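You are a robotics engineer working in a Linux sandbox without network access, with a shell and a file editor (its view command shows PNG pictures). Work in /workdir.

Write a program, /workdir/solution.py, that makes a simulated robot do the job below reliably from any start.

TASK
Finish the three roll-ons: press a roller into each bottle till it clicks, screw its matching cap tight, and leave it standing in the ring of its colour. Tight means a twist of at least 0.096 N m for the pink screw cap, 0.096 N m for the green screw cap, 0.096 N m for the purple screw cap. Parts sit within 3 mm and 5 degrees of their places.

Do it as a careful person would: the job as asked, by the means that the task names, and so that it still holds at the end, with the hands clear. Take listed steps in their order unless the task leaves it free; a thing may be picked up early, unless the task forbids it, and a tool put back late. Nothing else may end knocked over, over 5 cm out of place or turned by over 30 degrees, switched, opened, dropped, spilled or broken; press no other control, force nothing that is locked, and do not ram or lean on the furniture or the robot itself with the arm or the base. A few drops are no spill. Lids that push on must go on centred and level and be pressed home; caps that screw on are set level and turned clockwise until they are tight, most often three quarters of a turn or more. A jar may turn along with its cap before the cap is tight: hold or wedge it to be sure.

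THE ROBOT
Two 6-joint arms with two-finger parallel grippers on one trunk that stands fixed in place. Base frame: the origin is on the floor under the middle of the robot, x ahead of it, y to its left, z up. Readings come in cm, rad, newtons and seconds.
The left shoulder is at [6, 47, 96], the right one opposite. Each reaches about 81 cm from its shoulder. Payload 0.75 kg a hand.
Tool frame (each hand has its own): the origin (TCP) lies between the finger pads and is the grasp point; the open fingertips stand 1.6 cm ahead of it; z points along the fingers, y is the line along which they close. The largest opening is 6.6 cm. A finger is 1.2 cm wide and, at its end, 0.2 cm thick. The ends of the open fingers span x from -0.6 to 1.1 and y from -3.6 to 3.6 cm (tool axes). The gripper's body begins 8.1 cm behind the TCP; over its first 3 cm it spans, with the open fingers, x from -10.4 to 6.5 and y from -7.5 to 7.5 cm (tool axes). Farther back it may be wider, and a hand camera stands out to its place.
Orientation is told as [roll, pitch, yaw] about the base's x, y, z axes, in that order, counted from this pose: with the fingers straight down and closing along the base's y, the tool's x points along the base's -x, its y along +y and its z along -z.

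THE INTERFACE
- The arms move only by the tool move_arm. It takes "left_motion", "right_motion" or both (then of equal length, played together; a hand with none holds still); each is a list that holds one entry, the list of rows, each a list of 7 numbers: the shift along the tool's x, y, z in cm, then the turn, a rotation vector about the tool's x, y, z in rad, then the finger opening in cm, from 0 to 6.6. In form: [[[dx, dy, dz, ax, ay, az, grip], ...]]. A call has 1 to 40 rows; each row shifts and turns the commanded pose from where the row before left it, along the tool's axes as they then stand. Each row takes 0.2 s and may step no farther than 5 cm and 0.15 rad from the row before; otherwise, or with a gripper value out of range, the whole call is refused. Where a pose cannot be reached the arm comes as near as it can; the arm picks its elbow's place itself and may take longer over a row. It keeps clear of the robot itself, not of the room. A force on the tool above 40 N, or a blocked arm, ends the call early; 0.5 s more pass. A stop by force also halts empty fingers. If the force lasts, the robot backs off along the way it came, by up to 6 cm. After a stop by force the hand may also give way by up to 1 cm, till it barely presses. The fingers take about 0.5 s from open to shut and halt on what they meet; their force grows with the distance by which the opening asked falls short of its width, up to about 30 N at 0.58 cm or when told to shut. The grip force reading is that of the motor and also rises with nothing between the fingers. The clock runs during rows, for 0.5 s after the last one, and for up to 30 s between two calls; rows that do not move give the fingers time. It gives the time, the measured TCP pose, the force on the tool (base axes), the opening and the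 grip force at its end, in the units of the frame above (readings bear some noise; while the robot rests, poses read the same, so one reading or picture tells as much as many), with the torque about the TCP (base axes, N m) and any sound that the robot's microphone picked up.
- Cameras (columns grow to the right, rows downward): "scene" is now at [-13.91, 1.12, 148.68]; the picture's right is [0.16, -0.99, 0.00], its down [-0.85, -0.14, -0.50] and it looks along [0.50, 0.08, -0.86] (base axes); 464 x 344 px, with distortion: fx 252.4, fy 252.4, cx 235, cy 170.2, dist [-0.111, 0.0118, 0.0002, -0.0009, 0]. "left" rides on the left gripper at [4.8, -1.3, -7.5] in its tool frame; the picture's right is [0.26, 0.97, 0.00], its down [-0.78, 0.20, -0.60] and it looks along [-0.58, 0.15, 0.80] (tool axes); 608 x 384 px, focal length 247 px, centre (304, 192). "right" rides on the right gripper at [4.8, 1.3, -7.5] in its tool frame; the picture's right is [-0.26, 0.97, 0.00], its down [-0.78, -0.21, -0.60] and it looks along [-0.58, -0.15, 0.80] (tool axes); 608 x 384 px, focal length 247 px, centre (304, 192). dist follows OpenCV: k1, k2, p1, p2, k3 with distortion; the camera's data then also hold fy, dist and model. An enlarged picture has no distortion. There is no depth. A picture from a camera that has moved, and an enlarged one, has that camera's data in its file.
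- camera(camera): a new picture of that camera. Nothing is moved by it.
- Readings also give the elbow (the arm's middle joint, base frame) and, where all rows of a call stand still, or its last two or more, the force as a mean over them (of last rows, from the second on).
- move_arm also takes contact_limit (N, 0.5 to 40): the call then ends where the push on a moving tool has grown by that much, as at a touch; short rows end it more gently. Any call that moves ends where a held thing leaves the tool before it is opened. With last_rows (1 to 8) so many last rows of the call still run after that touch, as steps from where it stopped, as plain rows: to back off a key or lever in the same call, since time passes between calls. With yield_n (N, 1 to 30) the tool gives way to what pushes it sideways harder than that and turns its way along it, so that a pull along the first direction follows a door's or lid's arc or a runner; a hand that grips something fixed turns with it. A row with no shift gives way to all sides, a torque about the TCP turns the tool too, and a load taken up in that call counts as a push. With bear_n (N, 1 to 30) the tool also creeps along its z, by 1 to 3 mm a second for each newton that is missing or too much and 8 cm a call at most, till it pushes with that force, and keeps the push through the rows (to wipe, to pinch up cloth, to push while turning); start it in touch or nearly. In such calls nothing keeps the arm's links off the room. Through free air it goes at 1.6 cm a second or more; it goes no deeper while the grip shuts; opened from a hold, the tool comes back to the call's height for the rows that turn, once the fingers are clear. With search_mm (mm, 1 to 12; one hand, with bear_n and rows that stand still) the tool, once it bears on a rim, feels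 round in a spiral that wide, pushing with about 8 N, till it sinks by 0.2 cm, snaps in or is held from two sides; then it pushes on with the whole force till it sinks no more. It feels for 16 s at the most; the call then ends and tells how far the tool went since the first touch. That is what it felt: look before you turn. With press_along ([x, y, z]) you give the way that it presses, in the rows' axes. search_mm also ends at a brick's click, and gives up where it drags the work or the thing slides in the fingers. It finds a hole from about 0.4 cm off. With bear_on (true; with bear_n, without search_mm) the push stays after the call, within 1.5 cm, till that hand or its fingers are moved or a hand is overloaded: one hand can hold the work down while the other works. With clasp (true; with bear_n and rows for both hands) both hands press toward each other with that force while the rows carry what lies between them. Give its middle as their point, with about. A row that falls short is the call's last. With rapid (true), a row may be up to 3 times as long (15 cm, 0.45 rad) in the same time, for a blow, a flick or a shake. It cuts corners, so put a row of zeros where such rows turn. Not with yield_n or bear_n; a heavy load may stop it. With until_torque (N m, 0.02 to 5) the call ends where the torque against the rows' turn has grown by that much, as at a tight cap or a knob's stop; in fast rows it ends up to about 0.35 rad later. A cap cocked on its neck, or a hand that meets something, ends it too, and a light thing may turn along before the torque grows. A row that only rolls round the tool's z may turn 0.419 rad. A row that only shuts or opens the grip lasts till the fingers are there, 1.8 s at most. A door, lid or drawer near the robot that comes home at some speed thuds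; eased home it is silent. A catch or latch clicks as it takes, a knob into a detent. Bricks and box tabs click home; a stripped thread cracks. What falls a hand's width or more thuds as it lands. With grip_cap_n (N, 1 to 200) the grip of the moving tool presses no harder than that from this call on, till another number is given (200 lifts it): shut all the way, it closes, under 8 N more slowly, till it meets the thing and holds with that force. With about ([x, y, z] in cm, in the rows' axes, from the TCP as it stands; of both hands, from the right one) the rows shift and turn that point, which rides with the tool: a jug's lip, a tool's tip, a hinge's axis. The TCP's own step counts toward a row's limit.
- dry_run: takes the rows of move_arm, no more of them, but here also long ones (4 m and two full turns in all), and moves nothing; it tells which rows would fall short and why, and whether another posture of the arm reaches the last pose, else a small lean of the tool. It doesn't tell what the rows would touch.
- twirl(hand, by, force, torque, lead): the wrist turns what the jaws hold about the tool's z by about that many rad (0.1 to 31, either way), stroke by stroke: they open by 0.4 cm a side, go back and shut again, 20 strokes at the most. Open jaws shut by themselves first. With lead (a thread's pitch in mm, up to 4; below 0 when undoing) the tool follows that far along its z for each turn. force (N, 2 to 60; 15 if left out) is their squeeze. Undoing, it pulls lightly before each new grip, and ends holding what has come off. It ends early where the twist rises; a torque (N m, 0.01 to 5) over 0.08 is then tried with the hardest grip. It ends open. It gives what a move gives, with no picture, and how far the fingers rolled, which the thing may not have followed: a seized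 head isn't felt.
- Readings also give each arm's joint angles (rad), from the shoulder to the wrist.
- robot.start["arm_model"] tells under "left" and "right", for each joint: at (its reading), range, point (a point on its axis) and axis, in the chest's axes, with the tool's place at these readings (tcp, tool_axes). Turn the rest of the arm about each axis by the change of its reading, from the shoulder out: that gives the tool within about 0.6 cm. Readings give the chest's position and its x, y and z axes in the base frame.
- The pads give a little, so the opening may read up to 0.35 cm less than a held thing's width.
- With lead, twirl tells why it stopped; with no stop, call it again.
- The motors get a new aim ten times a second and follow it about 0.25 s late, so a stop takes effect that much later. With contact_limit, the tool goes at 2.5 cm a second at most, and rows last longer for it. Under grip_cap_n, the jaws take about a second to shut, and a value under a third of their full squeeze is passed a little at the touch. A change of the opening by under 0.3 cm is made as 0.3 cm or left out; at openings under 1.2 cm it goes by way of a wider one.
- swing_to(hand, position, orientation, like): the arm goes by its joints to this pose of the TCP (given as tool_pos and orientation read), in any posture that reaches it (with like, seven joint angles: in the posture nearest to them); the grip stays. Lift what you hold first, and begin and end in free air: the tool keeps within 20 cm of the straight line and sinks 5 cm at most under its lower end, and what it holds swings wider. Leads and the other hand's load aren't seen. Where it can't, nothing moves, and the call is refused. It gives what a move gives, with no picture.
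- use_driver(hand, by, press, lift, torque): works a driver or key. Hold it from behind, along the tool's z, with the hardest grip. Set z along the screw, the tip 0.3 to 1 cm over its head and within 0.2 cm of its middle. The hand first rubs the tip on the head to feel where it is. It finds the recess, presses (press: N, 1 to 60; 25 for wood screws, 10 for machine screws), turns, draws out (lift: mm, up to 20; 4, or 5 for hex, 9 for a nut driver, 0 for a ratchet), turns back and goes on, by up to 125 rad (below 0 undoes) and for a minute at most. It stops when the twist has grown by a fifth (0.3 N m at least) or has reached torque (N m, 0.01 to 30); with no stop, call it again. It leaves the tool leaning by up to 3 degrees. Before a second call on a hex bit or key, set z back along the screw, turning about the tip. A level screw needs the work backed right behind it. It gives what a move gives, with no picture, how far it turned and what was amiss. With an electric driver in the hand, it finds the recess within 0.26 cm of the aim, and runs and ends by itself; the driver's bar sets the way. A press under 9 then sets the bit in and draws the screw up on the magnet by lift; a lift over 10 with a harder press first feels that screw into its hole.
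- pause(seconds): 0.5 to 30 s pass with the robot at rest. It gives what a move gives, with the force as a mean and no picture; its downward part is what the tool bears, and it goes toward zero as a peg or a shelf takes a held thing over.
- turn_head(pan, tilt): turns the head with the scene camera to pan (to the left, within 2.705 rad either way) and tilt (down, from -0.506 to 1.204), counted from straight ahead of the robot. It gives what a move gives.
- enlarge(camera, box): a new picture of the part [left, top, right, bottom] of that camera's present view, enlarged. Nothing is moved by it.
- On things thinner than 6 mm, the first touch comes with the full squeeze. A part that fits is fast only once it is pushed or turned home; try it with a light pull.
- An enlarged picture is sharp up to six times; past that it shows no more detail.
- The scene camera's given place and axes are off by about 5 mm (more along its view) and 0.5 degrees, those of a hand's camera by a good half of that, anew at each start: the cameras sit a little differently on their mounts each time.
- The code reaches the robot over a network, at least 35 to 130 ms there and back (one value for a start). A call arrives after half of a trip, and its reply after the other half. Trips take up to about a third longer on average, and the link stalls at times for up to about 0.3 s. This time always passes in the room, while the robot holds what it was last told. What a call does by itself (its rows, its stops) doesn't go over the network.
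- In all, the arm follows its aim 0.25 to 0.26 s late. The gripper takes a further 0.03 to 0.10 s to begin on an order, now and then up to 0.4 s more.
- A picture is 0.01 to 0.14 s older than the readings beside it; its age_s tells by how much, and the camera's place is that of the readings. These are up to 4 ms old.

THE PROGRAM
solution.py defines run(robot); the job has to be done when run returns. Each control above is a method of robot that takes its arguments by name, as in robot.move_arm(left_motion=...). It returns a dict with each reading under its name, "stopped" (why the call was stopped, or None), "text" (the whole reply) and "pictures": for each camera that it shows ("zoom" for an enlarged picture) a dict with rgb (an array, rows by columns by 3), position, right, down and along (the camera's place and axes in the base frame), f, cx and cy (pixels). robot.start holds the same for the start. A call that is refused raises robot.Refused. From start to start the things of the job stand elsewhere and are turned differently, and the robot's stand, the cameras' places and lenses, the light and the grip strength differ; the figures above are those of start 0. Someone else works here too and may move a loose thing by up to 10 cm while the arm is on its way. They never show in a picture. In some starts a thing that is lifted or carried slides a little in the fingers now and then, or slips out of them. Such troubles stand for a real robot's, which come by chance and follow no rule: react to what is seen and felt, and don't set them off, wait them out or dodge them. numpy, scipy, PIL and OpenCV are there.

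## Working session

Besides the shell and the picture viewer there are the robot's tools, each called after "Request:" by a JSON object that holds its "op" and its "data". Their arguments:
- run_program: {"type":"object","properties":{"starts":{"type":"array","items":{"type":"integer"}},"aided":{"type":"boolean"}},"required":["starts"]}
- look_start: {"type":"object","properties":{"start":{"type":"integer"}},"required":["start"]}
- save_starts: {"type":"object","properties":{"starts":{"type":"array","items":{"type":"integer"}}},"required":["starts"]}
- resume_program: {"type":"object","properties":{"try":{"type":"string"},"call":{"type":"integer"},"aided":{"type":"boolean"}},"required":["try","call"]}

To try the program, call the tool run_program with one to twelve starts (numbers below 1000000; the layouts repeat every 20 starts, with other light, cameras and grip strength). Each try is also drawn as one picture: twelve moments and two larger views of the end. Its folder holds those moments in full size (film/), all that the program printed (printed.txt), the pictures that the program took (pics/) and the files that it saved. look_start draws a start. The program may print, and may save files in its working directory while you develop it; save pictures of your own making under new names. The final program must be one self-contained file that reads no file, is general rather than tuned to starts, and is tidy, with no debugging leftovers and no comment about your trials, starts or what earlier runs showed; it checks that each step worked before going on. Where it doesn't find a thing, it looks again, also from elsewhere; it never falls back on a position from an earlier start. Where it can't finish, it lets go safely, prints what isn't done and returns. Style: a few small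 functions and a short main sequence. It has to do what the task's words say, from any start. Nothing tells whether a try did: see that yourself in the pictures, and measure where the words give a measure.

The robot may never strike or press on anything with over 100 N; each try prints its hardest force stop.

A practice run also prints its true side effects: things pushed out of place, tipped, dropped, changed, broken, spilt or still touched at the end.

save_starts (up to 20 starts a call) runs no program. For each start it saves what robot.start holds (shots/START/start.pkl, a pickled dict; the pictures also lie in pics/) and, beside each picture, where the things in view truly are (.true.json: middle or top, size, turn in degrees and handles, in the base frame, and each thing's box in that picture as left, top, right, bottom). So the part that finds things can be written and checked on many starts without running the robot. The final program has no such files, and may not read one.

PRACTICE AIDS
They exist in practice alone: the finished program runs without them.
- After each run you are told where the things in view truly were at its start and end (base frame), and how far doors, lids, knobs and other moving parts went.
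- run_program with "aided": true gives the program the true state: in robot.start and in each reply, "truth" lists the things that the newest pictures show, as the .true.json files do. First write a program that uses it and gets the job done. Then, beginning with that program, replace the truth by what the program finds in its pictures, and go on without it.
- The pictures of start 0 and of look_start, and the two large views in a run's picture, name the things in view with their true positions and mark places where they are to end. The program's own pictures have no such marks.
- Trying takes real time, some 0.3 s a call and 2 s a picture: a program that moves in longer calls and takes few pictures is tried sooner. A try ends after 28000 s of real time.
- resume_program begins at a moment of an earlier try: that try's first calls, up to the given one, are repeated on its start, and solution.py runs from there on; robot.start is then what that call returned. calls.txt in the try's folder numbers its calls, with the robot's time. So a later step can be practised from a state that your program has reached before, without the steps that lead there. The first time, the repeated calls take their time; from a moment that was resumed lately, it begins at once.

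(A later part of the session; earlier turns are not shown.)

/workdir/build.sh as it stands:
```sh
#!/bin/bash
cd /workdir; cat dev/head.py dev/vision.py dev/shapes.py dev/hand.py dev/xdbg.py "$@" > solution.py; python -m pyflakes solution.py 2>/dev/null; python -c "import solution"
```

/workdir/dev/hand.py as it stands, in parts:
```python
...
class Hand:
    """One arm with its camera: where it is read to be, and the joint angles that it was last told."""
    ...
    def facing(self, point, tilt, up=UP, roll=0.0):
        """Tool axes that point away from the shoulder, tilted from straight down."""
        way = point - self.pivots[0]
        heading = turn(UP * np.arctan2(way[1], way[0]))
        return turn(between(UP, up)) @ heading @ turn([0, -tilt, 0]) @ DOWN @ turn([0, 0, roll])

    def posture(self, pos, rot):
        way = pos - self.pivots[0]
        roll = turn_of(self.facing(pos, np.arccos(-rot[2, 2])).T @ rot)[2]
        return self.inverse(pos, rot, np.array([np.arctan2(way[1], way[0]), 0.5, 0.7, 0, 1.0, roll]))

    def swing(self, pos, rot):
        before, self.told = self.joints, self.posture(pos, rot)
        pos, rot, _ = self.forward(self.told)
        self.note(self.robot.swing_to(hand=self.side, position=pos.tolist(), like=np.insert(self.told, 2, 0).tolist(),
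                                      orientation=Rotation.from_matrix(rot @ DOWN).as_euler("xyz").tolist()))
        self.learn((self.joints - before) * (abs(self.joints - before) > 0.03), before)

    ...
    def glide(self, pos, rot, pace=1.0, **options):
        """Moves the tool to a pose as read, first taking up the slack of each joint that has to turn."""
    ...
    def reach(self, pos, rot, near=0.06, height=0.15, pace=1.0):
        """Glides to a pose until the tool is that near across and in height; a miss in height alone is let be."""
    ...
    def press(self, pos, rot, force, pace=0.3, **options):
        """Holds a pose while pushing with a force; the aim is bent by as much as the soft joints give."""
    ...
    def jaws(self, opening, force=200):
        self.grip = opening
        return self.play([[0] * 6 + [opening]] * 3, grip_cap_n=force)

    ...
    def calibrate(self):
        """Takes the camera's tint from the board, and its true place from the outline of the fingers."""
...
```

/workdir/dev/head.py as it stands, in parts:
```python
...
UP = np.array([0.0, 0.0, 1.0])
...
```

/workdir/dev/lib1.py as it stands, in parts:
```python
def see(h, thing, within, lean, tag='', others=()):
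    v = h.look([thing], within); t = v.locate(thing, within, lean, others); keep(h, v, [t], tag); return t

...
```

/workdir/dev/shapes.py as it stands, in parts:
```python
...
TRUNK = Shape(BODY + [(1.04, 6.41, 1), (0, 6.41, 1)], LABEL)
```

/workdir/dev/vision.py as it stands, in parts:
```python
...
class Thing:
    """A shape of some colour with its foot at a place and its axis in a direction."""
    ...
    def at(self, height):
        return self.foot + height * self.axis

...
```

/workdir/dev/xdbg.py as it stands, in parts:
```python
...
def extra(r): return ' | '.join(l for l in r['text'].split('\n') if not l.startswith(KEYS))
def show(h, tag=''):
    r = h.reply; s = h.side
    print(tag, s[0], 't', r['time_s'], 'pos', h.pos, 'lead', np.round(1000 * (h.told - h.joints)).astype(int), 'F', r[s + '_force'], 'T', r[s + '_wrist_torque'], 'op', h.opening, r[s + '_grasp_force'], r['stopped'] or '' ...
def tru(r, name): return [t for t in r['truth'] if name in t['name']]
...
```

```bash
cd /workdir && cat dev/hand.py dev/xdbg.py dev/lib1.py dev/e8.py dev/e9.py
```

```text
FINGER = np.array([[1.24, 1.22, -0.5], [0.81, 0.31, 1.6], [0.81, 0, 1.6], [-0.14, 0, 1.6], [-1.26, 0.31, -1.5],
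                   [-2.3, 0.6, -4.5], [2.0, 3.0, -4.5], [2.0, 0.3, -4.5]])
STIFFNESS = np.array([45, 300, 330, 20, 50, 20])


class Hand:
    """One arm with its camera: where it is read to be, and the joint angles that it was last told."""

    def __init__(self, robot, side):
        self.robot, self.side = robot, side
        model, chest = robot.start["arm_model"][side], np.array(robot.start["chest position"])
        self.zero, self.pivots, self.hinges = (np.delete(model[k], 2, 0) for k in ("at", "point", "axis"))
        self.pivots, self.hinges = self.pivots + chest, unit(self.hinges)
        self.home = np.array(model["tcp"]) + chest, Rotation.from_matrix(np.transpose(model["tool_axes"])).as_matrix()
        self.slack = np.array([[-3, -40, -8, -3, -8, -4], [3, -4, 4, 3, 0, 4]]) / 1000
        self.note(robot.start)
        self.told, self.grip = self.joints, 6.6
        self.lens = self.cast = self.mount = self.bias = None

    def note(self, reply):
        self.reply, self.opening = reply, reply[self.side + "_opening"]
        self.pos = np.array(reply[self.side + "_tool_pos"])
        self.rot = Rotation.from_euler("xyz", reply[self.side + "_orientation"]).as_matrix() @ DOWN
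        self.joints = self.inverse(self.pos, self.rot, np.delete(reply[self.side + "_joint angles"], 2))
        return reply

    def forward(self, joints):
        """The tool's place and axes at these joint angles, and how they change with each."""
        rot, shift, hinges, pivots = np.eye(3), np.zeros(3), [], []
        for hinge, pivot, angle in zip(self.hinges, self.pivots, joints - self.zero):
            hinges.append(rot @ hinge)
            pivots.append(rot @ pivot + shift)
            rot = rot @ turn(hinge * angle)
            shift = pivots[-1] - rot @ pivot
        pos = rot @ self.home[0] + shift
        return pos, rot @ self.home[1], np.c_[np.cross(hinges, pos - pivots), hinges].T

    def inverse(self, pos, rot, joints):
        weights = np.array([1, 1, 1, 20, 20, 20])
        for _ in range(30):
            now, axes, rates = self.forward(joints)
            miss, rates = weights * np.r_[pos - now, turn_of(rot @ axes.T)], weights[:, None] * rates
            if abs(miss).max() < 1e-3:
                break
            step = np.linalg.solve(rates.T @ rates + 0.01 * np.eye(6), rates.T @ miss)
            joints = joints + step * min(1, 0.3 / abs(step).max())
        return joints

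    def facing(self, point, tilt, up=UP, roll=0.0):
        """Tool axes that point away from the shoulder, tilted from straight down."""
        way = point - self.pivots[0]
        heading = turn(UP * np.arctan2(way[1], way[0]))
        return turn(between(UP, up)) @ heading @ turn([0, -tilt, 0]) @ DOWN @ turn([0, 0, roll])

    def posture(self, pos, rot):
        way = pos - self.pivots[0]
        roll = turn_of(self.facing(pos, np.arccos(-rot[2, 2])).T @ rot)[2]
        return self.inverse(pos, rot, np.array([np.arctan2(way[1], way[0]), 0.5, 0.7, 0, 1.0, roll]))

    def swing(self, pos, rot):
        before, self.told = self.joints, self.posture(pos, rot)
        pos, rot, _ = self.forward(self.told)
        self.note(self.robot.swing_to(hand=self.side, position=pos.tolist(), like=np.insert(self.told, 2, 0).tolist(),
                                      orientation=Rotation.from_matrix(rot @ DOWN).as_euler("xyz").tolist()))
        self.learn((self.joints - before) * (abs(self.joints - before) > 0.03), before)

    def steer(self, *goals, pace=1.0, rest=0, **options):
        """Tells the joints these angles one after the other; pace is in cm a row."""
        rows = []
        for goal in goals:
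            (pos, rot, _), (end, axes, _) = self.forward(self.told), self.forward(goal)
            twist = turn_of(rot.T @ axes)
            count = int(max(np.linalg.norm(end - pos) / pace, np.linalg.norm(twist) / 0.12)) + 1
            rows += [[*((end - pos) @ rot @ turn(twist * i / count) / count), *(twist / count), self.grip] for i in range(count)]
            self.told = goal
        return self.play(rows + [[0] * 6 + [self.grip]] * rest, **options)

    def play(self, rows, **options):
        return self.note(self.robot.move_arm(**{self.side + "_motion": [np.array(rows, float).tolist()]}, **options))

    def glide(self, pos, rot, pace=1.0, **options):
        """Moves the tool to a pose as read, first taking up the slack of each joint that has to turn."""
        before, rates, self.bias = self.joints, self.forward(self.joints)[2], None
        way = self.inverse(pos, rot, before) - before
        if np.linalg.norm(pos - self.pos) < 0.4 and np.linalg.norm(turn_of(rot @ self.rot.T)) < 0.015:
            way = np.r_[np.linalg.solve(rates[:3, :3], pos - self.pos), 0, 0, 0]
        lead, asked = self.told - before, abs(way) > [0.0005, 0.001, 0.001, 0.003, 0.003, 0.004]
        taut = np.where(way > 0, np.maximum(lead, self.slack[1]), np.minimum(lead, self.slack[0]))
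        taut = before + np.where(asked, taut, lead)
        self.steer(taut, taut + way, pace=pace, rest=1, **options)
        self.learn(way * asked, before)

    def learn(self, way, before):
        """Notes by how much each joint lags when it turns that way."""
        lead = self.told - self.joints
        for joint in np.flatnonzero((way != 0) & (abs(lead - self.slack.mean(0)) < 0.04)):
            side = int(way[joint] > 0)
            moved = (self.joints - before)[joint] * np.sign(way[joint]) > 0.002
            self.slack[side, joint] += (0.6 if moved else 1.0) * (lead[joint] - self.slack[side, joint])

    def reach(self, pos, rot, near=0.06, height=0.15, pace=1.0):
        """Glides to a pose until the tool is that near across and in height; a miss in height alone is let be."""
        for attempt in range(8):
            miss = pos - self.pos
            if attempt and np.hypot(*miss[:2]) < near and abs(miss[2]) < height and np.linalg.norm(turn_of(rot @ self.rot.T)) < 0.02:
                return True
            self.glide(pos - UP * miss[2] * (attempt and abs(miss[2]) < height / 2), rot, pace)
            TRACE(self, pos, rot)
        return False

    def press(self, pos, rot, force, pace=0.3, **options):
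        """Holds a pose while pushing with a force; the aim is bent by as much as the soft joints give."""
        hold = self.inverse(pos, rot, self.joints)
        rates = self.forward(hold)[2]
        if self.bias is None:
            self.bias = np.r_[self.told[0] - self.joints[0], self.slack[1, 1], self.slack.mean(0)[2:]]
        self.steer(hold + self.bias + force @ rates[:3] / 100 / STIFFNESS, pace=pace, rest=1, **options)
        miss, twist = pos - self.pos, turn_of(rot @ self.rot.T)
        miss, twist = (v - unit(force) * (v @ unit(force)) for v in (miss, twist))
        self.bias = self.bias + np.clip(0.7 * np.linalg.solve(rates, np.r_[miss, twist]), -0.01, 0.01)

    def jaws(self, opening, force=200):
        self.grip = opening
        return self.play([[0] * 6 + [opening]] * 3, grip_cap_n=force)

    def fingers(self):
        """The corners of both fingers in the tool's axes."""
        return [(FINGER + [0, self.opening / 2, 0]) * [1, side, 1] for side in (1, -1)]

    def calibrate(self):
        """Takes the camera's tint from the board, and its true place from the outline of the fingers."""
        self.note(self.robot.pause(seconds=1))
        picture = self.robot.camera(camera=self.side)["pictures"][self.side]
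        self.lens = {**picture, **{k: picture[k] @ self.rot for k in ("right", "down", "along")}}
        self.lens["position"] = (picture["position"] - self.pos) @ self.rot
        self.cast, self.mount = colour_cast(picture["rgb"]), np.zeros(3)
        view = View(self.lens, self.cast)
        points, normals = [], []
        for corners, side in zip(self.fingers(), (-1, 1)):
            for i, count in ((0, 14), (2, 6), (3, 14)):
                points += list(corners[i] + np.outer(np.linspace(0.15, 0.9, count), corners[i + 1] - corners[i]))
                normals += [unit(view.project(corners[i + 1]) - view.project(corners[i]))[::-1] * [side, -side]] * count
        grid, light = np.mgrid[-1:1:11j, -1:1:11j, -1:1:11j].reshape(3, -1).T, view.rgb.max(2)
        for span, band in ((0.9, 5), (0.27, 2.5), (0.08, 1.2), (0.03, 1.0)):
            shifts = self.mount + grid * span
            pixels = view.project(points - shifts[:, None])
            step = sum(np.sign(b) * view.sample(light, pixels + b * np.array(normals)) for b in band * np.array([-1, -0.5, 0.5, 1]))
            self.mount = shifts[step.sum(1).argmax()]

    def look(self, things, margin):
        """An enlarged picture of these things, with the fingers masked out."""
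        wide = View(self.lens, 0, self.mount)
        ends = np.array([(t.at(h) - self.pos) @ self.rot for t in things for h in (0, t.shape.height)])
        room = (max(t.shape.radius for t in things) + margin) * wide.f / np.maximum(wide.depth(ends), 5)[:, None]
        size = np.array(wide.free.shape[::-1])
        low, high = (np.clip(edge, 0, size) for edge in ((wide.project(ends) - room).min(0), (wide.project(ends) + room).max(0)))
        half = size / 2 * max(*((high - low) / size), 1 / 5)
        middle = np.clip((low + high) / 2, half, size - half)
        picture = self.robot.enlarge(camera=self.side, box=np.rint(np.r_[middle - half, middle + half]).astype(int).tolist())
        self.seen = picture
        picture = picture["pictures"]["zoom"]
        view = View(picture, self.cast)
        self.rot = Rotation.from_matrix(view.axes.T @ wide.axes).as_matrix()
        self.pos = view.eye - self.rot @ self.lens["position"]
        self.joints = self.inverse(self.pos, self.rot, self.joints)
        view.eye = view.eye + self.rot @ self.mount
        for corners in self.fingers():
            hull = cv2.convexHull(np.rint(view.project(self.pos + corners @ self.rot.T)).astype(np.int32))
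            cv2.fillConvexPoly(view.free, hull, 0)
            cv2.polylines(view.free, [hull], True, 0, int(5 + view.f / 100))
        return view


import pickle
np.set_printoptions(precision=2, suppress=True, linewidth=200)
KEYS = ('time_s', 'left_', 'right_', 'chest', 'head', 'left joints', 'right joints')
def extra(r): return ' | '.join(l for l in r['text'].split('\n') if not l.startswith(KEYS))
def show(h, tag=''):
    r = h.reply; s = h.side
    print(tag, s[0], 't', r['time_s'], 'pos', h.pos, 'lead', np.round(1000 * (h.told - h.joints)).astype(int), 'F', r[s + '_force'], 'T', r[s + '_wrist_torque'], 'op', h.opening, r[s + '_grasp_force'], r['stopped'] or '', extra(r)[:300])
def tru(r, name): return [t for t in r['truth'] if name in t['name']]
def tshow(r, *names):
    for n in names:
        for t in tru(r, n): print('   true', t['name'], t['centre'], 'yaw', t.get('yaw'), 'tilt', t.get('tilt'), t.get('foot_top_z'))
SHOTS = []
def keep(h, view, things, tag):
    SHOTS.append((tag, h.side, h.seen['pictures']['zoom'], h.cast, view.eye, view.free, h.pos, h.rot, h.opening, [(next(k for k, v in globals().items() if v is t.shape), t.colour, t.foot, t.axis, t.match) for t in things]))
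    pickle.dump(SHOTS, open('shots.pkl', 'wb'))
    for t in things: print('  ', tag, t.colour, 'match %.2f' % t.match, 'foot', t.foot, 'axis', t.axis, 'in tool', (t.foot - h.pos) @ h.rot, t.axis @ h.rot)
VERB = [0]
def TRACE(h, pos, rot):
    if VERB[0]: print('     miss', h.pos - pos, np.round(1000 * turn_of(h.rot @ rot.T)).astype(int), np.round(1000 * (h.told - h.joints)).astype(int), extra(h.reply)[:200])


def see(h, thing, within, lean, tag='', others=()):
    v = h.look([thing], within); t = v.locate(thing, within, lean, others); keep(h, v, [t], tag); return t

def in_hand(h, t): return t.moved(h.rot.T, -h.rot.T @ h.pos)

def roller_in(robot, L, b, r, colour):
    bottle = Thing(BOTTLE, colour, b); roller = Thing(CUPPED, 'white', r)
    for z in (16, 8): L.swing(r + [0, 0, z], L.facing(r, 0.2))
    if L.mount is None: L.calibrate(); print('mount', L.mount, L.cast)
    L.jaws(3.8)
    roller = see(L, roller, 2.5, 0.08, 'roller'); tip = np.array([0.3, 0, 1.6])
    for hgt in (3.2, 1.1):
        rot = L.facing(r, 0.2, roller.axis)
        L.reach(roller.at(hgt) - rot @ tip, rot, 0.1, 0.6 if hgt > 3 else 0.12)
        roller = see(L, roller, 0.6, 0.03, 'roller')
    L.jaws(0); show(L, 'shut')
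    assert 1.7 < L.opening < 2.15
    held = in_hand(L, Thing(ROLLER, 'white', roller.foot, roller.axis))
    L.glide(L.pos + roller.axis * 3, rot); show(L, 'up')
    held = in_hand(L, see(L, held.moved(L.rot, L.pos), 0.6, 0.05, 'held'))
    L.swing(L.pos + UP * 10, rot); rot = L.facing(b, 0.2)
    L.swing(bottle.at(7.68 + 4) - rot @ held.foot, rot)
    bottle = see(L, bottle, 2.5, 0.1, 'bottle', [held.moved(L.rot, L.pos)])
    for hgt in (1.5, 0.5):
        rot = turn(between(L.rot @ held.axis, bottle.axis)) @ L.rot
        L.reach(bottle.at(7.68 + hgt) - rot @ held.foot, rot, 0.08, 0.4)
        t = held.moved(L.rot, L.pos); v = L.look([t, bottle], 0.6); t = v.locate(t, 0.5, 0.05); bottle = v.locate(bottle, 1, 0.03, [t]); keep(L, v, [t, bottle], 'over')
        held = in_hand(L, t)
    L.reach(bottle.at(7.68 + 0.25) - rot @ held.foot, rot, 0.05, 0.15)
    t = held.moved(L.rot, L.pos); v = L.look([t, bottle], 0.6); t = v.locate(t, 0.5, 0.05); bottle = v.locate(bottle, 1, 0.03, [t]); keep(L, v, [t, bottle], 'over')
    print('rel', t.foot - bottle.at((t.foot - bottle.foot) @ bottle.axis), (t.foot - bottle.foot) @ bottle.axis); tshow(L.seen, 'bottle', 'roller'); show(L, 'before')
    return bottle, held


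def press_home(L, bottle, held):
    up = bottle.axis; rot = L.rot; pos = bottle.at(6.98) - rot @ held.foot; fix = L.told - L.joints
    for f in (1, 5, 10, 15, 20, 25, 30):
        L.press(pos, rot, -up * f); show(L, 'press %d' % f)
        if 'snap' in L.reply['text']: break
    show(L, 'pressed %d' % f)
    L.press(pos, rot, -up * 0.1)
    L.jaws(4.5); L.glide(L.pos + up * 6, rot, 2)
    return Thing(LOADED, bottle.colour, bottle.foot, bottle.axis)

def park(h):
    p = np.array([28, 42 if h.side == 'left' else -48, 103.]); h.swing(p, h.facing(p, 0))

def cap_on(robot, R, c, b, colour, tilt):
    cap = Thing(CAP, colour, c); bottle = Thing(LOADED, colour, b); rot = R.facing(c, tilt)
    R.swing(c + [0, 0, 18], rot); R.swing(cap.at(4.5) - rot[:, 2] * 4, rot)
    if R.mount is None: R.calibrate(); print('mount', R.mount, R.cast)
    R.jaws(5.5)
    cap = see(R, cap, 3, 0.1, 'cap'); pad = np.array([0.25, 0, 0.7])
    for back in (3, 0):
        rot = R.facing(c, tilt, cap.axis)
        R.reach(cap.at(2.2) - rot @ (pad + [0, 0, back]), rot, 0.1, 0.5 if back else 0.2)
        cap = see(R, cap, 0.8, 0.03, 'cap')
    R.jaws(0); show(R, 'shut')
    held = in_hand(R, cap)
    R.glide(R.pos + cap.axis * 2, rot); held = in_hand(R, see(R, held.moved(R.rot, R.pos), 0.8, 0.05, 'held'))
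    R.swing(R.pos + UP * 13, rot); rot = R.facing(b, tilt)
    R.swing(bottle.at(12.5) - rot @ held.foot, rot)
    bottle = see(R, bottle, 2.5, 0.1, 'bottle', [held.moved(R.rot, R.pos)])
    for hgt in (10.4, 9.5, 8.3):
        rot = turn(between(R.rot @ held.axis, bottle.axis)) @ R.rot
        R.reach(bottle.at(hgt) - rot @ held.foot, rot, 0.08, 0.4)
        t = held.moved(R.rot, R.pos); v = R.look([t, bottle], 0.6); t = v.locate(t, 0.5, 0.03); bottle = v.locate(bottle, 1, 0.03, [t]); keep(R, v, [t, bottle], 'over')
        held = in_hand(R, t); print('rel', t.foot - bottle.at((t.foot - bottle.foot) @ bottle.axis), (t.foot - bottle.foot) @ bottle.axis)
    for hgt in (7.6, 7.2, 6.9, 6.6):
        R.glide(bottle.at(hgt) - rot @ held.foot, rot, 0.3); show(R, 'down %.1f' % hgt)
        h = (R.pos + R.rot @ held.foot - bottle.foot) @ bottle.axis; print('  height', h)
        if h > hgt + 0.3: break
    r = robot.camera(camera='right'); tshow(r, colour, 'lavender')
    R.jaws(5); R.glide(R.pos + bottle.axis * 2 - rot[:, 2] * 3, rot, 1.5)
    t = Thing(CAP, colour, bottle.at(h), bottle.axis); v = R.look([t, bottle], 0.8); t = v.locate(t, 0.8, 0.05); bottle = v.locate(bottle, 1, 0.03, [t]); keep(R, v, [t, bottle], 'set')
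    print('rel', t.foot - bottle.at((t.foot - bottle.foot) @ bottle.axis), (t.foot - bottle.foot) @ bottle.axis); tshow(R.seen, colour, 'lavender')
    R.swing(R.pos + UP * 6, rot); park(R)

def over_cap(robot, L, b, colour, roll):
    bottle = Thing(TRUNK, colour, b); cap = Thing(CAP, colour, b + [0, 0, 7])
    L.swing(b + [0, 0, 20], L.facing(b, 0, UP, roll)); L.jaws(5); L.swing(b + [0, 0, 14], L.facing(b, 0, UP, roll))
    for hgt, within, lean in ((5.6, 2.5, 0.1), (2.9, 0.8, 0.03), (None, 0.6, 0.03)):
        v = L.look([cap, bottle], within); new = v.locate(cap, within, lean); bottle = v.locate(Thing(TRUNK, colour, new.at(-7), new.axis), 1, 0.04, [new]); cap = new; keep(L, v, [cap, bottle], 'top')
        print('rel', cap.foot - bottle.at((cap.foot - bottle.foot) @ bottle.axis), (cap.foot - bottle.foot) @ bottle.axis)
        if hgt:
            rot = L.facing(b, 0, bottle.axis, roll); L.reach(cap.at(hgt), rot, 0.06, 0.4 if hgt > 5 else 0.2)
    return cap, bottle



def see(h, thing, within, lean, tag='', others=()):
    v = h.look([thing], within); t = v.locate(thing, within, lean, others); keep(h, v, [t], tag); return t

def in_hand(h, t): return t.moved(h.rot.T, -h.rot.T @ h.pos)

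def roller_in(robot, L, b, r, colour):
    bottle = Thing(BOTTLE, colour, b); roller = Thing(CUPPED, 'white', r)
    for z in (16, 8): L.swing(r + [0, 0, z], L.facing(r, 0.2))
    if L.mount is None: L.calibrate(); print('mount', L.mount, L.cast)
    L.jaws(3.8)
    roller = see(L, roller, 2.5, 0.08, 'roller'); tip = np.array([0.3, 0, 1.6])
    for hgt in (3.2, 1.1):
        rot = L.facing(r, 0.2, roller.axis)
        L.reach(roller.at(hgt) - rot @ tip, rot, 0.1, 0.6 if hgt > 3 else 0.12)
        roller = see(L, roller, 0.6, 0.03, 'roller')
    L.jaws(0); show(L, 'shut')
    assert 1.7 < L.opening < 2.15
    held = in_hand(L, Thing(ROLLER, 'white', roller.foot, roller.axis))
    L.glide(L.pos + roller.axis * 3, rot); show(L, 'up')
    held = in_hand(L, see(L, held.moved(L.rot, L.pos), 0.6, 0.05, 'held'))
    L.swing(L.pos + UP * 10, rot); rot = L.facing(b, 0.2)
    L.swing(bottle.at(7.68 + 4) - rot @ held.foot, rot)
    bottle = see(L, bottle, 2.5, 0.1, 'bottle', [held.moved(L.rot, L.pos)])
    for hgt in (1.5, 0.5):
        rot = turn(between(L.rot @ held.axis, bottle.axis)) @ L.rot
        L.reach(bottle.at(7.68 + hgt) - rot @ held.foot, rot, 0.08, 0.4)
        t = held.moved(L.rot, L.pos); v = L.look([t, bottle], 0.6); t = v.locate(t, 0.5, 0.05); bottle = v.locate(bottle, 1, 0.03, [t]); keep(L, v, [t, bottle], 'over')
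        held = in_hand(L, t)
    L.reach(bottle.at(7.68 + 0.25) - rot @ held.foot, rot, 0.05, 0.15)
    t = held.moved(L.rot, L.pos); v = L.look([t, bottle], 0.6); t = v.locate(t, 0.5, 0.05); bottle = v.locate(bottle, 1, 0.03, [t]); keep(L, v, [t, bottle], 'over')
    print('rel', t.foot - bottle.at((t.foot - bottle.foot) @ bottle.axis), (t.foot - bottle.foot) @ bottle.axis); tshow(L.seen, 'bottle', 'roller'); show(L, 'before')
    return bottle, held


def press_home(L, bottle, held):
    up = bottle.axis; rot = L.rot; pos = bottle.at(6.98) - rot @ held.foot; fix = L.told - L.joints
    for f in (0, 5, 10, 15, 20, 25, 30):
        L.steer(L.press(pos, rot, bottle.at(8), -up * f, fix), pace=0.3, rest=1); fix = fix + L.drift(pos, rot, up)
        if 'snap' in L.reply['text']: break
    show(L, 'pressed %d' % f)
    L.steer(L.press(pos, rot, bottle.at(8), -up * 0, fix), pace=0.5)
    L.jaws(4.5); L.glide(L.pos + up * 6, rot, 2)
    return Thing(LOADED, bottle.colour, bottle.foot, bottle.axis)

def park(h):
    p = np.array([28, 42 if h.side == 'left' else -48, 103.]); h.swing(p, h.facing(p, 0))

def cap_on(robot, R, c, b, colour, tilt):
    cap = Thing(CAP, colour, c); bottle = Thing(LOADED, colour, b); rot = R.facing(c, tilt)
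    R.swing(c + [0, 0, 18], rot); R.swing(cap.at(4.5) - rot[:, 2] * 4, rot)
    if R.mount is None: R.calibrate(); print('mount', R.mount, R.cast)
    R.jaws(5.5)
    cap = see(R, cap, 3, 0.1, 'cap'); pad = np.array([0.25, 0, 0.7])
    for back in (3, 0):
        rot = R.facing(c, tilt, cap.axis)
        R.reach(cap.at(2.2) - rot @ (pad + [0, 0, back]), rot, 0.1, 0.5 if back else 0.2)
        cap = see(R, cap, 0.8, 0.03, 'cap')
    R.jaws(0); show(R, 'shut')
    held = in_hand(R, cap)
    R.glide(R.pos + cap.axis * 2, rot); held = in_hand(R, see(R, held.moved(R.rot, R.pos), 0.8, 0.05, 'held'))
    R.swing(R.pos + UP * 13, rot); rot = R.facing(b, tilt)
    R.swing(bottle.at(12.5) - rot @ held.foot, rot)
    bottle = see(R, bottle, 2.5, 0.1, 'bottle', [held.moved(R.rot, R.pos)])
    for hgt in (10.4, 9.5, 8.3):
        rot = turn(between(R.rot @ held.axis, bottle.axis)) @ R.rot
        R.reach(bottle.at(hgt) - rot @ held.foot, rot, 0.08, 0.4)
        t = held.moved(R.rot, R.pos); v = R.look([t, bottle], 0.6); t = v.locate(t, 0.5, 0.03); bottle = v.locate(bottle, 1, 0.03, [t]); keep(R, v, [t, bottle], 'over')
        held = in_hand(R, t); print('rel', t.foot - bottle.at((t.foot - bottle.foot) @ bottle.axis), (t.foot - bottle.foot) @ bottle.axis)
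    for hgt in (7.6, 7.2, 6.9, 6.6):
        R.glide(bottle.at(hgt) - rot @ held.foot, rot, 0.3); show(R, 'down %.1f' % hgt)
        h = (R.pos + R.rot @ held.foot - bottle.foot) @ bottle.axis; print('  height', h)
        if h > hgt + 0.3: break
    r = robot.camera(camera='right'); tshow(r, colour, 'lavender')
    R.jaws(5); R.glide(R.pos + bottle.axis * 2 - rot[:, 2] * 3, rot, 1.5)
    t = Thing(CAP, colour, bottle.at(h), bottle.axis); v = R.look([t, bottle], 0.8); t = v.locate(t, 0.8, 0.05); bottle = v.locate(bottle, 1, 0.03, [t]); keep(R, v, [t, bottle], 'set')
    print('rel', t.foot - bottle.at((t.foot - bottle.foot) @ bottle.axis), (t.foot - bottle.foot) @ bottle.axis); tshow(R.seen, colour, 'lavender')
    R.swing(R.pos + UP * 6, rot); park(R)

def over_cap(robot, L, b, colour, roll):
    bottle = Thing(TRUNK, colour, b); cap = Thing(CAP, colour, b + [0, 0, 7])
    L.swing(b + [0, 0, 20], L.facing(b, 0, UP, roll)); L.jaws(5); L.swing(b + [0, 0, 14], L.facing(b, 0, UP, roll))
    for hgt, within, lean in ((5.6, 2.5, 0.1), (2.9, 0.8, 0.03), (None, 0.6, 0.03)):
        v = L.look([cap, bottle], within); new = v.locate(cap, within, lean); bottle = v.locate(Thing(TRUNK, colour, new.at(-7), new.axis), 1, 0.04, [new]); cap = new; keep(L, v, [cap, bottle], 'top')
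        print('rel', cap.foot - bottle.at((cap.foot - bottle.foot) @ bottle.axis), (cap.foot - bottle.foot) @ bottle.axis)
        if hgt:
            rot = L.facing(b, 0, bottle.axis, roll); L.reach(cap.at(hgt), rot, 0.06, 0.4 if hgt > 5 else 0.2)
    return cap, bottle

def run(robot):
    L = Hand(robot, 'left'); R = Hand(robot, 'right')
    park(L); park(R)
    robot.turn_head(pan=-0.1, tilt=0.83)
    T = robot.camera(camera='scene')
    b = np.array(tru(T, 'lavender')[0]['centre'][:2] + [74.9]); r = np.array(sorted(t['centre'] for t in tru(T, 'roller'))[0][:2] + [75.1])
    c = np.array(tru(T, 'purple')[0]['centre'][:2] + [74.9])
    bottle, held = roller_in(robot, L, b, r, 'purple')
    press_home(L, bottle, held); park(L)
    cap_on(robot, R, c, b, 'purple', 0.52)
    cap, bottle = over_cap(robot, L, b, 'purple', -2.0)
    L.jaws(0); show(L, 'shut'); tshow(robot.camera(camera='left'), 'purple', 'lavender')
    up = bottle.axis; pos = L.pos; fix = L.told - L.joints
    for roll in np.arange(-2.0, 2.9, 0.4):
        rot = L.facing(b, 0, up, roll); pos = pos + up * ((L.pos - pos) @ up)
        L.steer(L.press(pos, rot, pos, -up * 4, fix), pace=0.5); fix = fix + L.drift(pos, rot, up) * [1, 1, 1, 1, 1, 0]; show(L, 'roll %.1f' % roll)
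        tshow(robot.camera(camera='left'), 'purple', 'lavender')


def run(robot):
    L = Hand(robot, 'left'); b = np.array([39.8, 7.3, 74.9]); up = L.rot @ [0, 0, -1.]; L.grip = 0
    L.told = L.joints + np.array([-2, 25, 11, -5, 0, 1]) / 1000; L.slack[1, 1] = -5e-3
    pos = L.pos; rot = L.facing(b, 0, up, 2.9)
    L.press(pos, rot, -up * 1); L.jaws(4.2); L.glide(pos, L.facing(b, 0, up, 0)); L.reach(pos, L.facing(b, 0, up, -2.9))
    L.jaws(0); roll = -2.9
    def step(f, d, n, **kw):
        nonlocal roll, pos
        T = []; F = []; S = []
        for i in range(n):
            roll += d; rot = L.facing(b, 0, up, roll); pos = pos + up * ((L.pos - pos) @ up)
            L.press(pos, rot, -up * f, **kw); T.append(L.reply['left_wrist_torque'][2]); F.append(L.reply['left_force'][2]); S.append(L.reply['stopped'])
        r = robot.camera(camera='left'); c, t = tru(r, 'purple')[0], tru(r, 'lavender')[0]
        print(f, '%.1f' % roll, 'Fz %.1f' % np.mean(F), 'Tz', T, L.pos, np.round(1000 * (L.told - L.joints)).astype(int), t['centre'], t['tilt'], 'yaw', t['yaw'], 'rel', (c['yaw'] - t['yaw']) % 360, extra(L.reply), [s for s in S if s])
    def regrip():
        nonlocal roll
        L.press(pos, L.facing(b, 0, up, roll), -up * 1); L.jaws(4.2); L.glide(pos, L.facing(b, 0, up, 0)); L.reach(pos, L.facing(b, 0, up, -2.9)); L.jaws(0); roll = -2.9
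    step(10, 0, 2); step(12, .8, 4); step(12, .6, 2); step(16, 0, 1); step(16, .6, 2); regrip()
    for f in (16, 20, 24, 28, 32): step(f, 0, 1); step(f, .55, 2)
    regrip(); step(15, 0, 1); step(28, 0, 2); step(28, 1.0, 1, until_torque=0.12)
```

```bash
cd /workdir; cat dev/dbg.py; cat tmp/s.py; cat dev/calib.py | head -80; ls runs shots
```

```text
import pickle,json,glob,sys,os
np.set_printoptions(precision=2,suppress=True,linewidth=200)
def loadpic(f):
    p=json.load(open(f[:-4]+'.json')); p['rgb']=cv2.imread(f)[:,:,::-1].copy(); return p
def draw(v,things,z=2,others=(),pad=25,size=None,text=''):
    us=np.vstack([v.outline(t)[1] for t in things]); H,W=v.free.shape
    lo=np.clip(us.min(0)-pad,0,[W-10,H-10]).astype(int); hi=np.maximum(np.clip(us.max(0)+pad,0,[W,H]).astype(int),lo+10)
    if size: z=min(size[0]/(hi-lo)[0],size[1]/(hi-lo)[1])
    im=cv2.resize(v.rgb[lo[1]:hi[1],lo[0]:hi[0],::-1].astype(np.uint8),None,fx=z,fy=z,interpolation=cv2.INTER_CUBIC)
    for t in things:
        P,u,n,pa=v.outline(t,[o for o in list(things)+list(others) if o is not t]); fr=v.sample(v.free,u)>0
        for a,b,c in zip((u-lo+.5)*z-.5,pa,fr): cv2.circle(im,tuple((a*16).astype(int)),14,(255,0,0) if not c else (0,255,255) if b else (0,0,255),-1,cv2.LINE_AA,4)
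    if size:
        c=np.zeros((size[1],size[0],3),np.uint8); c[:min(size[1],im.shape[0]),:min(size[0],im.shape[1])]=im[:size[1],:size[0]]; im=c
    for i,l in enumerate(text.split('\n')): cv2.putText(im,l,(2,12+13*i),0,.42,(255,255,255),1)
    return im
def tile(ims,cols,out='tmp/a.png'):
    ims=list(ims)
    while len(ims)%cols: ims.append(np.zeros_like(ims[0]))
    cv2.imwrite(out,np.vstack([np.hstack(ims[i:i+cols]) for i in range(0,len(ims),cols)]))
def unwarp(v,t,z0,z1,rmax,s=200,mode='sil'):
    ax=t.axes(v.eye); e=ax@(v.eye-t.foot)
    Z,Rr=np.meshgrid(np.arange(z1,z0,-1/s),np.arange(-rmax,rmax,1/s),indexing='ij')
    c=abs(Rr)/e[0]; P=np.dstack([abs(Rr)*c,Rr*np.sqrt(1-c*c),Z])
    u=v.project(P@ax+t.foot).astype(np.float32); im=cv2.remap(v.rgb,u[...,0],u[...,1],cv2.INTER_CUBIC)[:,:,::-1].clip(0,255).astype(np.uint8).copy()
    g=im.copy()
    for r in np.arange(-2.4,2.41,.2):
        x=int(round((r+rmax)*s)); cv2.line(g,(x,0),(x,g.shape[0]),(255,255,0)); cv2.putText(im,f'{abs(r):.1f}',(x-10,10),0,.35,(0,255,255))
    for z in np.arange(-2,12,.2):
        y=int(round((z1-z)*s)); cv2.line(g,(0,y),(g.shape[1],y),(255,255,0)); cv2.putText(im,f'{z:.1f}',(0,y+4),0,.35,(0,255,255))
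    print('eye',e)
    return cv2.addWeighted(im,.8,g,.2,0)
def shots(run):
    out=[]
    for tag,side,pic,cast,eye,free,pos,rot,op,ts in pickle.load(open(f'runs/{run}/shots.pkl','rb')):
        v=View(pic,cast); v.eye=eye; v.free=free; v.tag=tag; v.pos=pos; v.rot=rot; v.op=op; v.side=side; T=[]
        for n,c,f,a,m in ts:
            t=Thing(globals()[n],c,f,a); t.match=m; t.name=n; T.append(t)
        out.append((v,T))
    return out
for f in 'head vision shapes dbg calib'.split(): exec(open(f'dev/{f}.py').read())
# usage: s.py cols w h run:idx,idx ...
cols,w,h=map(int,sys.argv[1:4]); ims=[]
for a in sys.argv[4:]:
    run,ix=a.split(':'); S=shots(run)
    for i in (range(len(S)) if ix=='all' else map(int,ix.split(','))):
        v,T=S[i]; ims.append(draw(v,T,size=(w,h),text=f'{run[4:]} {i} {v.tag} '+' '.join('%.2f'%t.match for t in T)))
tile(ims,cols)
from scipy.spatial import cKDTree
def calibrate(make,par,obs,fixed=(),rounds=4,lean=.1):
    """obs: list of [view, thing, others]; par dict"""
    names=[k for k in par if k not in fixed]; par=dict(par)
    for rd in range(rounds):
        H=np.eye(len(names))*(1/0.05)**2; g=np.zeros(len(names)); rms=[]
        for o in obs:
            v=o[0]; t=o[1]=v.refine(Thing(make(par),o[1].colour,o[1].foot,o[1].axis),lean,rough=False)
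            P,u,n,pa=v.outline(t); size=t.shape.radius*v.f/v.depth(t.at(t.shape.height/2)); reach=max(2,size*(.06 if rd<2 else .03))
            f,w,_=v.nearest_edges(u,n,reach,v.paint(t.colour),pa,False); E=u+n*f[:,None]
            def res(t):
                _,u2,n2,_=v.outline(t,gap=1.5); i=cKDTree(np.c_[u2,n2*4]).query(np.c_[u,n*4])[1]; return ((E-u2[i])*n2[i]).sum(1)
            r0=res(t); cols=[]; h=.004
            for k in names: cols.append((res(Thing(make({**par,k:par[k]+h}),t.colour,t.foot,t.axis))-r0)/h)
            for e in np.eye(3): cols.append((res(t.moved(np.eye(3),e*h))-r0)/h)
            for a in t.axes(v.eye)[:2]: cols.append((res(Thing(t.shape,t.colour,t.foot,turn(a*.001)@t.axis))-r0)/.001)
            J=np.array(cols).T; lim=v.f/v.depth(t.at(t.shape.height/2))*2.5; w=w*(abs(J[:,:-2]).max(1)<lim)/(1+(r0/(reach/2.5))**2)**2
            A=J.T*w@J; b=J.T*w@r0; m=len(names); S=np.linalg.solve(A[m:,m:],np.c_[A[m:,:m],b[m:]])
            H+=A[:m,:m]-A[:m,m:]@S[:,:m]; g+=b[:m]-A[:m,m:]@S[:,m]; rms.append(t.match)
        d=-np.linalg.solve(H,g)
        for k,x in zip(names,d): par[k]=round(float(par[k]+x),3)
        print(rd,'match',np.mean(rms).round(3),par)
    return par
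def pk(s): return pickle.load(open(f'runs/006_start{s}/pics.pkl','rb'))
def tr(T,n): return np.array(sorted(t['centre'] for t in T if n in t['name'])[0][:2]+[74.9])
SS=[1,3,6,9,12,14,15,17]
runs:
002_start0
003_start0
004_start0
005_start0
006_start1
006_start12
006_start14
006_start15
006_start17
006_start3
006_start6
006_start9
007_start0
007_start12
008_start0
009_start0
010_start0
010_start12
011_start0
012_start0
013_start0
014_start0
015_start0
016_start0
017_start0

shots:
0
1
10
11
12
13
14
15
16
17
18
19
2
3
4
5
6
7
8
9
```

View /workdir/start0/pics/000_scene.png

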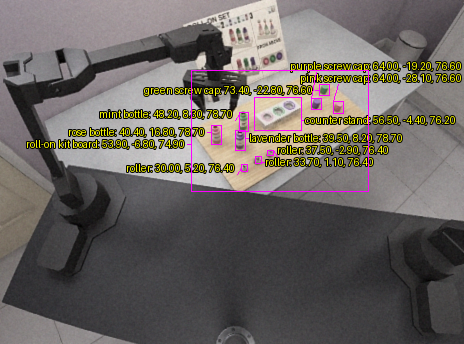

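```bash
cd /workdir && ls runs/017_start0 runs/017_start0/film runs/013_start0; cat runs/017_start0/printed.txt | cut -c1-330; cat runs/014_start0/printed.txt | cut -c1-330
```

```text
runs/013_start0:
calls.txt
film
film.png
pics
printed.txt
shots.pkl
solution.py

runs/017_start0:
calls.txt
film
film.png
pics
printed.txt
solution.py

runs/017_start0/film:
00_160s.png
01_171s.png
02_181s.png
03_190s.png
04_202s.png
05_213s.png
06_225s.png
07_239s.png
08_252s.png
09_269s.png
10_284s.png
11_291s.png
10 -2.9 Fz 13.6 Tz [0.03, 0.03] [39.9   7.01 84.13] [-1 13 13 -3 -2  4] [39.9, 7.4, 78.7] 0 yaw -56.0 rel 67.0  []
12 0.3 Fz 17.3 Tz [0.06, 0.03, 0.03, 0.06] [39.89  7.   84.  ] [ 3 15 18 -2 -6 -3] [39.9, 7.4, 78.7] 0 yaw -58.0 rel 247.0  []
12 1.5 Fz 19.8 Tz [0.16, 0.16] [39.74  6.92 83.92] [ 2 16 15 -6 -4 -7] [39.8, 7.4, 78.7] 0 yaw -102.0 rel 222.0  []
16 1.5 Fz 18.6 Tz [0.09] [39.75  6.94 83.93] [-2 25 16 -5 -3  2] [39.8, 7.4, 78.7] 0 yaw -103.0 rel 223.0  []
16 2.7 Fz 18.1 Tz [0.17, 0.15] [39.93  7.09 83.91] [  2  26  13  -1  -3 -10] [40.0, 7.5, 78.7] 0 yaw -171.0 rel 223.0  []
16 -2.9 Fz 17.1 Tz [0.07] [39.94  7.24 83.85] [-3 19 11 -6  2  6] [39.9, 7.6, 78.7] 1 yaw -172.0 rel 223.0  []
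16 -1.8 Fz 18.2 Tz [0.11, 0.11] [39.95  6.94 83.83] [ 3 17 19 -7 -1 -8] [39.9, 7.3, 78.7] 1 yaw 127.0 rel 222.0  []
20 -1.8 Fz 24.2 Tz [0.07] [39.93  6.95 83.82] [ 1 25 19 -5  6 -1] [39.9, 7.3, 78.7] 0 yaw 126.0 rel 223.0  []
20 -0.7 Fz 18.7 Tz [0.14, 0.12] [39.78  7.13 83.78] [ 2 28 14 -2 -3 -6] [39.7, 7.5, 78.7] 0 yaw 65.0 rel 222.0  []
24 -0.7 Fz 25.4 Tz [0.08] [39.85  7.09 83.76] [ 0 35 17 -1 -4  2] [39.8, 7.5, 78.7] 1 yaw 64.0 rel 222.0  []
24 0.4 Fz 23.4 Tz [0.18, 0.17] [40.01  7.01 83.71] [ 8 33 22 -2 -5 -4] [40.0, 7.4, 78.7] 0 yaw 4.0 rel 220.0  []
28 0.4 Fz 25.4 Tz [0.04] [40.    7.   83.62] [ 6 39 24  1  0  0] [40.0, 7.4, 78.7] 0 yaw 4.0 rel 220.0  []
28 1.5 Fz 25.3 Tz [0.17, 0.12] [39.75  6.88 83.48] [ 4 37 28 -4 -5 -3] [39.8, 7.3, 78.7] 0 yaw -57.0 rel 220.0  []
32 1.5 Fz 26.6 Tz [0.03] [39.75  6.9  83.43] [ 0 44 32 -4 -6  2] [39.8, 7.3, 78.7] 0 yaw -57.0 rel 219.0  []
32 2.6 Fz 28.8 Tz [0.08, 0.2] [39.92  7.2  82.62] [  3  48  22  -7 -11  -8] [39.8, 7.6, 78.7] 1 yaw -101.0 rel 219.0  []
15 -2.9 Fz 15.4 Tz [0.02] [39.94  6.98 82.66] [-6 17 17 -6 -5  4] [40.0, 7.2, 78.7] 0 yaw -102.0 rel 219.0  []
28 -2.9 Fz 24.3 Tz [-0.04, 0.08] [39.99  7.09 82.6 ] [ -7  41  27 -16  -7  14] [40.0, 7.3, 78.7] 1 yaw -102.0 rel 219.0  []
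28 -1.9 Fz 0.4 Tz [-0.03] [40.04  7.14 82.67] [  -4   42   28  -14  -11 -954] [40.1, 7.3, 78.8] 0 yaw -104.0 rel 220.0 stopped in row 3 (left hand): the torque grew by the amount asked; the commanded pose is now the measured one ['stopped in row 3 (left hand): the torque grew by the amount asked; the commanded pose is now the me
-2.9 [39.83  6.89 84.02] -2 Fz 11.8 Tz 0.01 [39.9, 7.2, 83.2] [39.9, 7.2, 78.7] tilt 0 yaw -56.0 rel 67.0 
-2.9 [39.88  6.95 83.99] 0 Fz 22.7 Tz 0.03 [39.9, 7.3, 83.2] [39.9, 7.2, 78.7] tilt 0 yaw -56.0 rel 68.0 
-2.3 [39.88  6.97 83.96] -10 Fz 22.2 Tz 0.1 [39.9, 7.3, 83.2] [39.9, 7.3, 78.7] tilt 0 yaw -56.0 rel 35.0 
-1.7 [39.92  6.97 83.93] -4 Fz 23.8 Tz 0.08 [39.8, 7.3, 83.2] [39.9, 7.3, 78.7] tilt 0 yaw -56.0 rel 2.0 
-1.2 [39.94  6.98 83.91] -4 Fz 24.2 Tz 0.09 [39.8, 7.4, 83.2] [39.9, 7.3, 78.7] tilt 1 yaw -57.0 rel 329.0 
-0.6 [39.92  6.98 83.89] -3 Fz 18.9 Tz 0.07 [39.8, 7.4, 83.1] [39.8, 7.4, 78.7] tilt 1 yaw -57.0 rel 296.0 
0.0 [39.88  7.01 83.85] -5 Fz 24.0 Tz 0.1 [39.8, 7.5, 83.1] [39.8, 7.4, 78.7] tilt 1 yaw -58.0 rel 264.0 
0.6 [39.86  7.02 83.81] -8 Fz 25.8 Tz 0.12 [39.8, 7.5, 83.1] [39.8, 7.5, 78.7] tilt 0 yaw -59.0 rel 232.0 
1.2 [39.85  7.06 83.79] -12 Fz 25.2 Tz 0.17 [39.9, 7.5, 83.1] [39.9, 7.5, 78.7] tilt 0 yaw -73.0 rel 214.0 
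1.7 [39.91  7.14 83.78] -19 Fz 26.4 Tz 0.21 [40.0, 7.6, 83.1] [40.0, 7.6, 78.7] tilt 0 yaw -106.0 rel 214.0 
2.3 [39.92  7.14 83.77] -9 Fz 24.1 Tz 0.13 [40.0, 7.6, 83.1] [40.0, 7.5, 78.7] tilt 0 yaw -139.0 rel 213.0 
2.9 [39.88  7.12 83.77] -9 Fz 22.4 Tz 0.12 [39.9, 7.5, 83.1] [40.0, 7.5, 78.7] tilt 0 yaw -172.0 rel 213.0 
-2.9 [39.97  7.15 83.77] 5 Fz 14.9 Tz 0.05 [40.0, 7.4, 83.1] [40.0, 7.4, 78.7] tilt 0 yaw -174.0 rel 214.0 
-2.9 [40.02  7.17 83.75] 10 Fz 25.3 Tz 0.0 [40.1, 7.5, 83.0] [40.0, 7.4, 78.7] tilt 0 yaw -174.0 rel 214.0 
-2.3 [40.2   7.29 83.77] -5 Fz 21.5 Tz 0.15 [40.2, 7.6, 83.1] [40.2, 7.5, 78.7] tilt 0 yaw 155.0 rel 213.0 
-1.7 [40.02  7.13 83.71] -3 Fz 24.6 Tz 0.16 [39.9, 7.4, 83.1] [39.9, 7.4, 78.7] tilt 1 yaw 122.0 rel 214.0 
-1.2 [39.92  7.27 83.7 ] -10 Fz 24.6 Tz 0.23 [39.8, 7.6, 83.1] [39.8, 7.6, 78.7] tilt 0 yaw 90.0 rel 213.0 
-0.6 [39.87  7.25 83.69] -6 Fz 24.9 Tz 0.18 [39.7, 7.7, 83.1] [39.7, 7.7, 78.7] tilt 0 yaw 56.0 rel 214.0 
0.0 [39.92  7.15 83.7 ] -7 Fz 23.7 Tz 0.18 [39.8, 7.7, 83.1] [39.8, 7.7, 78.7] tilt 0 yaw 23.0 rel 214.0 
0.6 [39.92  7.08 83.66] 0 Fz 27.4 Tz 0.17 [39.9, 7.6, 83.0] [39.9, 7.6, 78.7] tilt 0 yaw -10.0 rel 213.0 
1.2 [39.93  7.08 83.65] -7 Fz 27.3 Tz 0.19 [40.0, 7.6, 83.1] [40.0, 7.6, 78.7] tilt 0 yaw -43.0 rel 214.0 
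1.7 [39.87  7.05 83.65] -6 Fz 24.4 Tz 0.23 [40.0, 7.5, 83.1] [40.0, 7.5, 78.7] tilt 0 yaw -76.0 rel 213.0 
2.3 [39.85  7.11 83.62] -4 Fz 25.2 Tz 0.19 [39.9, 7.5, 83.1] [39.9, 7.5, 78.7] tilt 0 yaw -110.0 rel 214.0 
2.9 [39.86  7.13 83.61] -3 Fz 22.7 Tz 0.24 [39.9, 7.5, 83.1] [39.9, 7.5, 78.7] tilt 0 yaw -143.0 rel 214.0 
```

```bash
cd /workdir && cat > dev/e10.py <<'EOF'


def run(robot):
    L = Hand(robot, 'left'); R = Hand(robot, 'right'); b = np.array([39.8, 7.3, 74.9]); up = L.rot @ [0, 0, -1.]; L.grip = 0
    L.told = L.joints + np.array([-2, 25, 11, -5, 0, 1]) / 1000; L.slack[1, 1] = -5e-3
    pos = L.pos; rot = L.facing(b, 0, up, 2.9)
    L.press(pos, rot, -up * 1); L.jaws(4.2); L.glide(pos, L.facing(b, 0, up, 0)); L.reach(pos, L.facing(b, 0, up, -2.9))
    L.jaws(0); roll = -2.9
    def state(tag):
        r = robot.camera(camera='left'); c, t = tru(r, 'purple')[0], tru(r, 'lavender')[0]
        print(tag, '%.2f' % roll, 'F', L.reply['left_force'], 'Tz', L.reply['left_wrist_torque'][2], L.pos, np.round(1000 * (L.told - L.joints)).astype(int), t['centre'], t['tilt'], 'yaw', t['yaw'], 'rel', (c['yaw'] - t['yaw']) % 360, extra(L.reply))
    p = np.array([55, -25, 92.]); R.swing(p, R.facing(p, 0.5)); R.calibrate(); R.jaws(6)
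    L.reach(pos + UP * 8, L.facing(b, 0, up, roll)); state('lifted')
    rot = R.facing(b, 1.5); g = b + [0, 0, 8 + 2.0]
    print(R.posture(g - rot[:, 2] * 12 + UP * 4, rot))
    R.swing(g - rot[:, 2] * 14 + UP * 4, rot); show(R, 'near'); R.reach(g - rot[:, 2] * 6, rot, 0.3, 0.4); show(R, 'near')
    R.seen = robot.camera(camera='right'); robot.camera(camera='scene')
    bottle = Thing(TRUNK, 'purple', b + [0, 0, 8])
    bottle = see(R, bottle, 2.5, 0.1, 'air'); pad = np.array([0.25, 0, 0.6])
    for back in (3.5, 0):
        rot = R.facing(b, 1.5, bottle.axis)
        R.reach(bottle.at(2.2) - rot @ (pad + [0, 0, back]), rot, 0.1, 0.3)
        bottle = see(R, bottle, 0.8, 0.03, 'air')
    R.jaws(0); show(R, 'shut'); state('held')
    robot.enlarge(camera='scene', box=[132, 95, 332, 245])
EOF
./build.sh dev/lib1.py dev/e10.py
```

```text
(no output)
```

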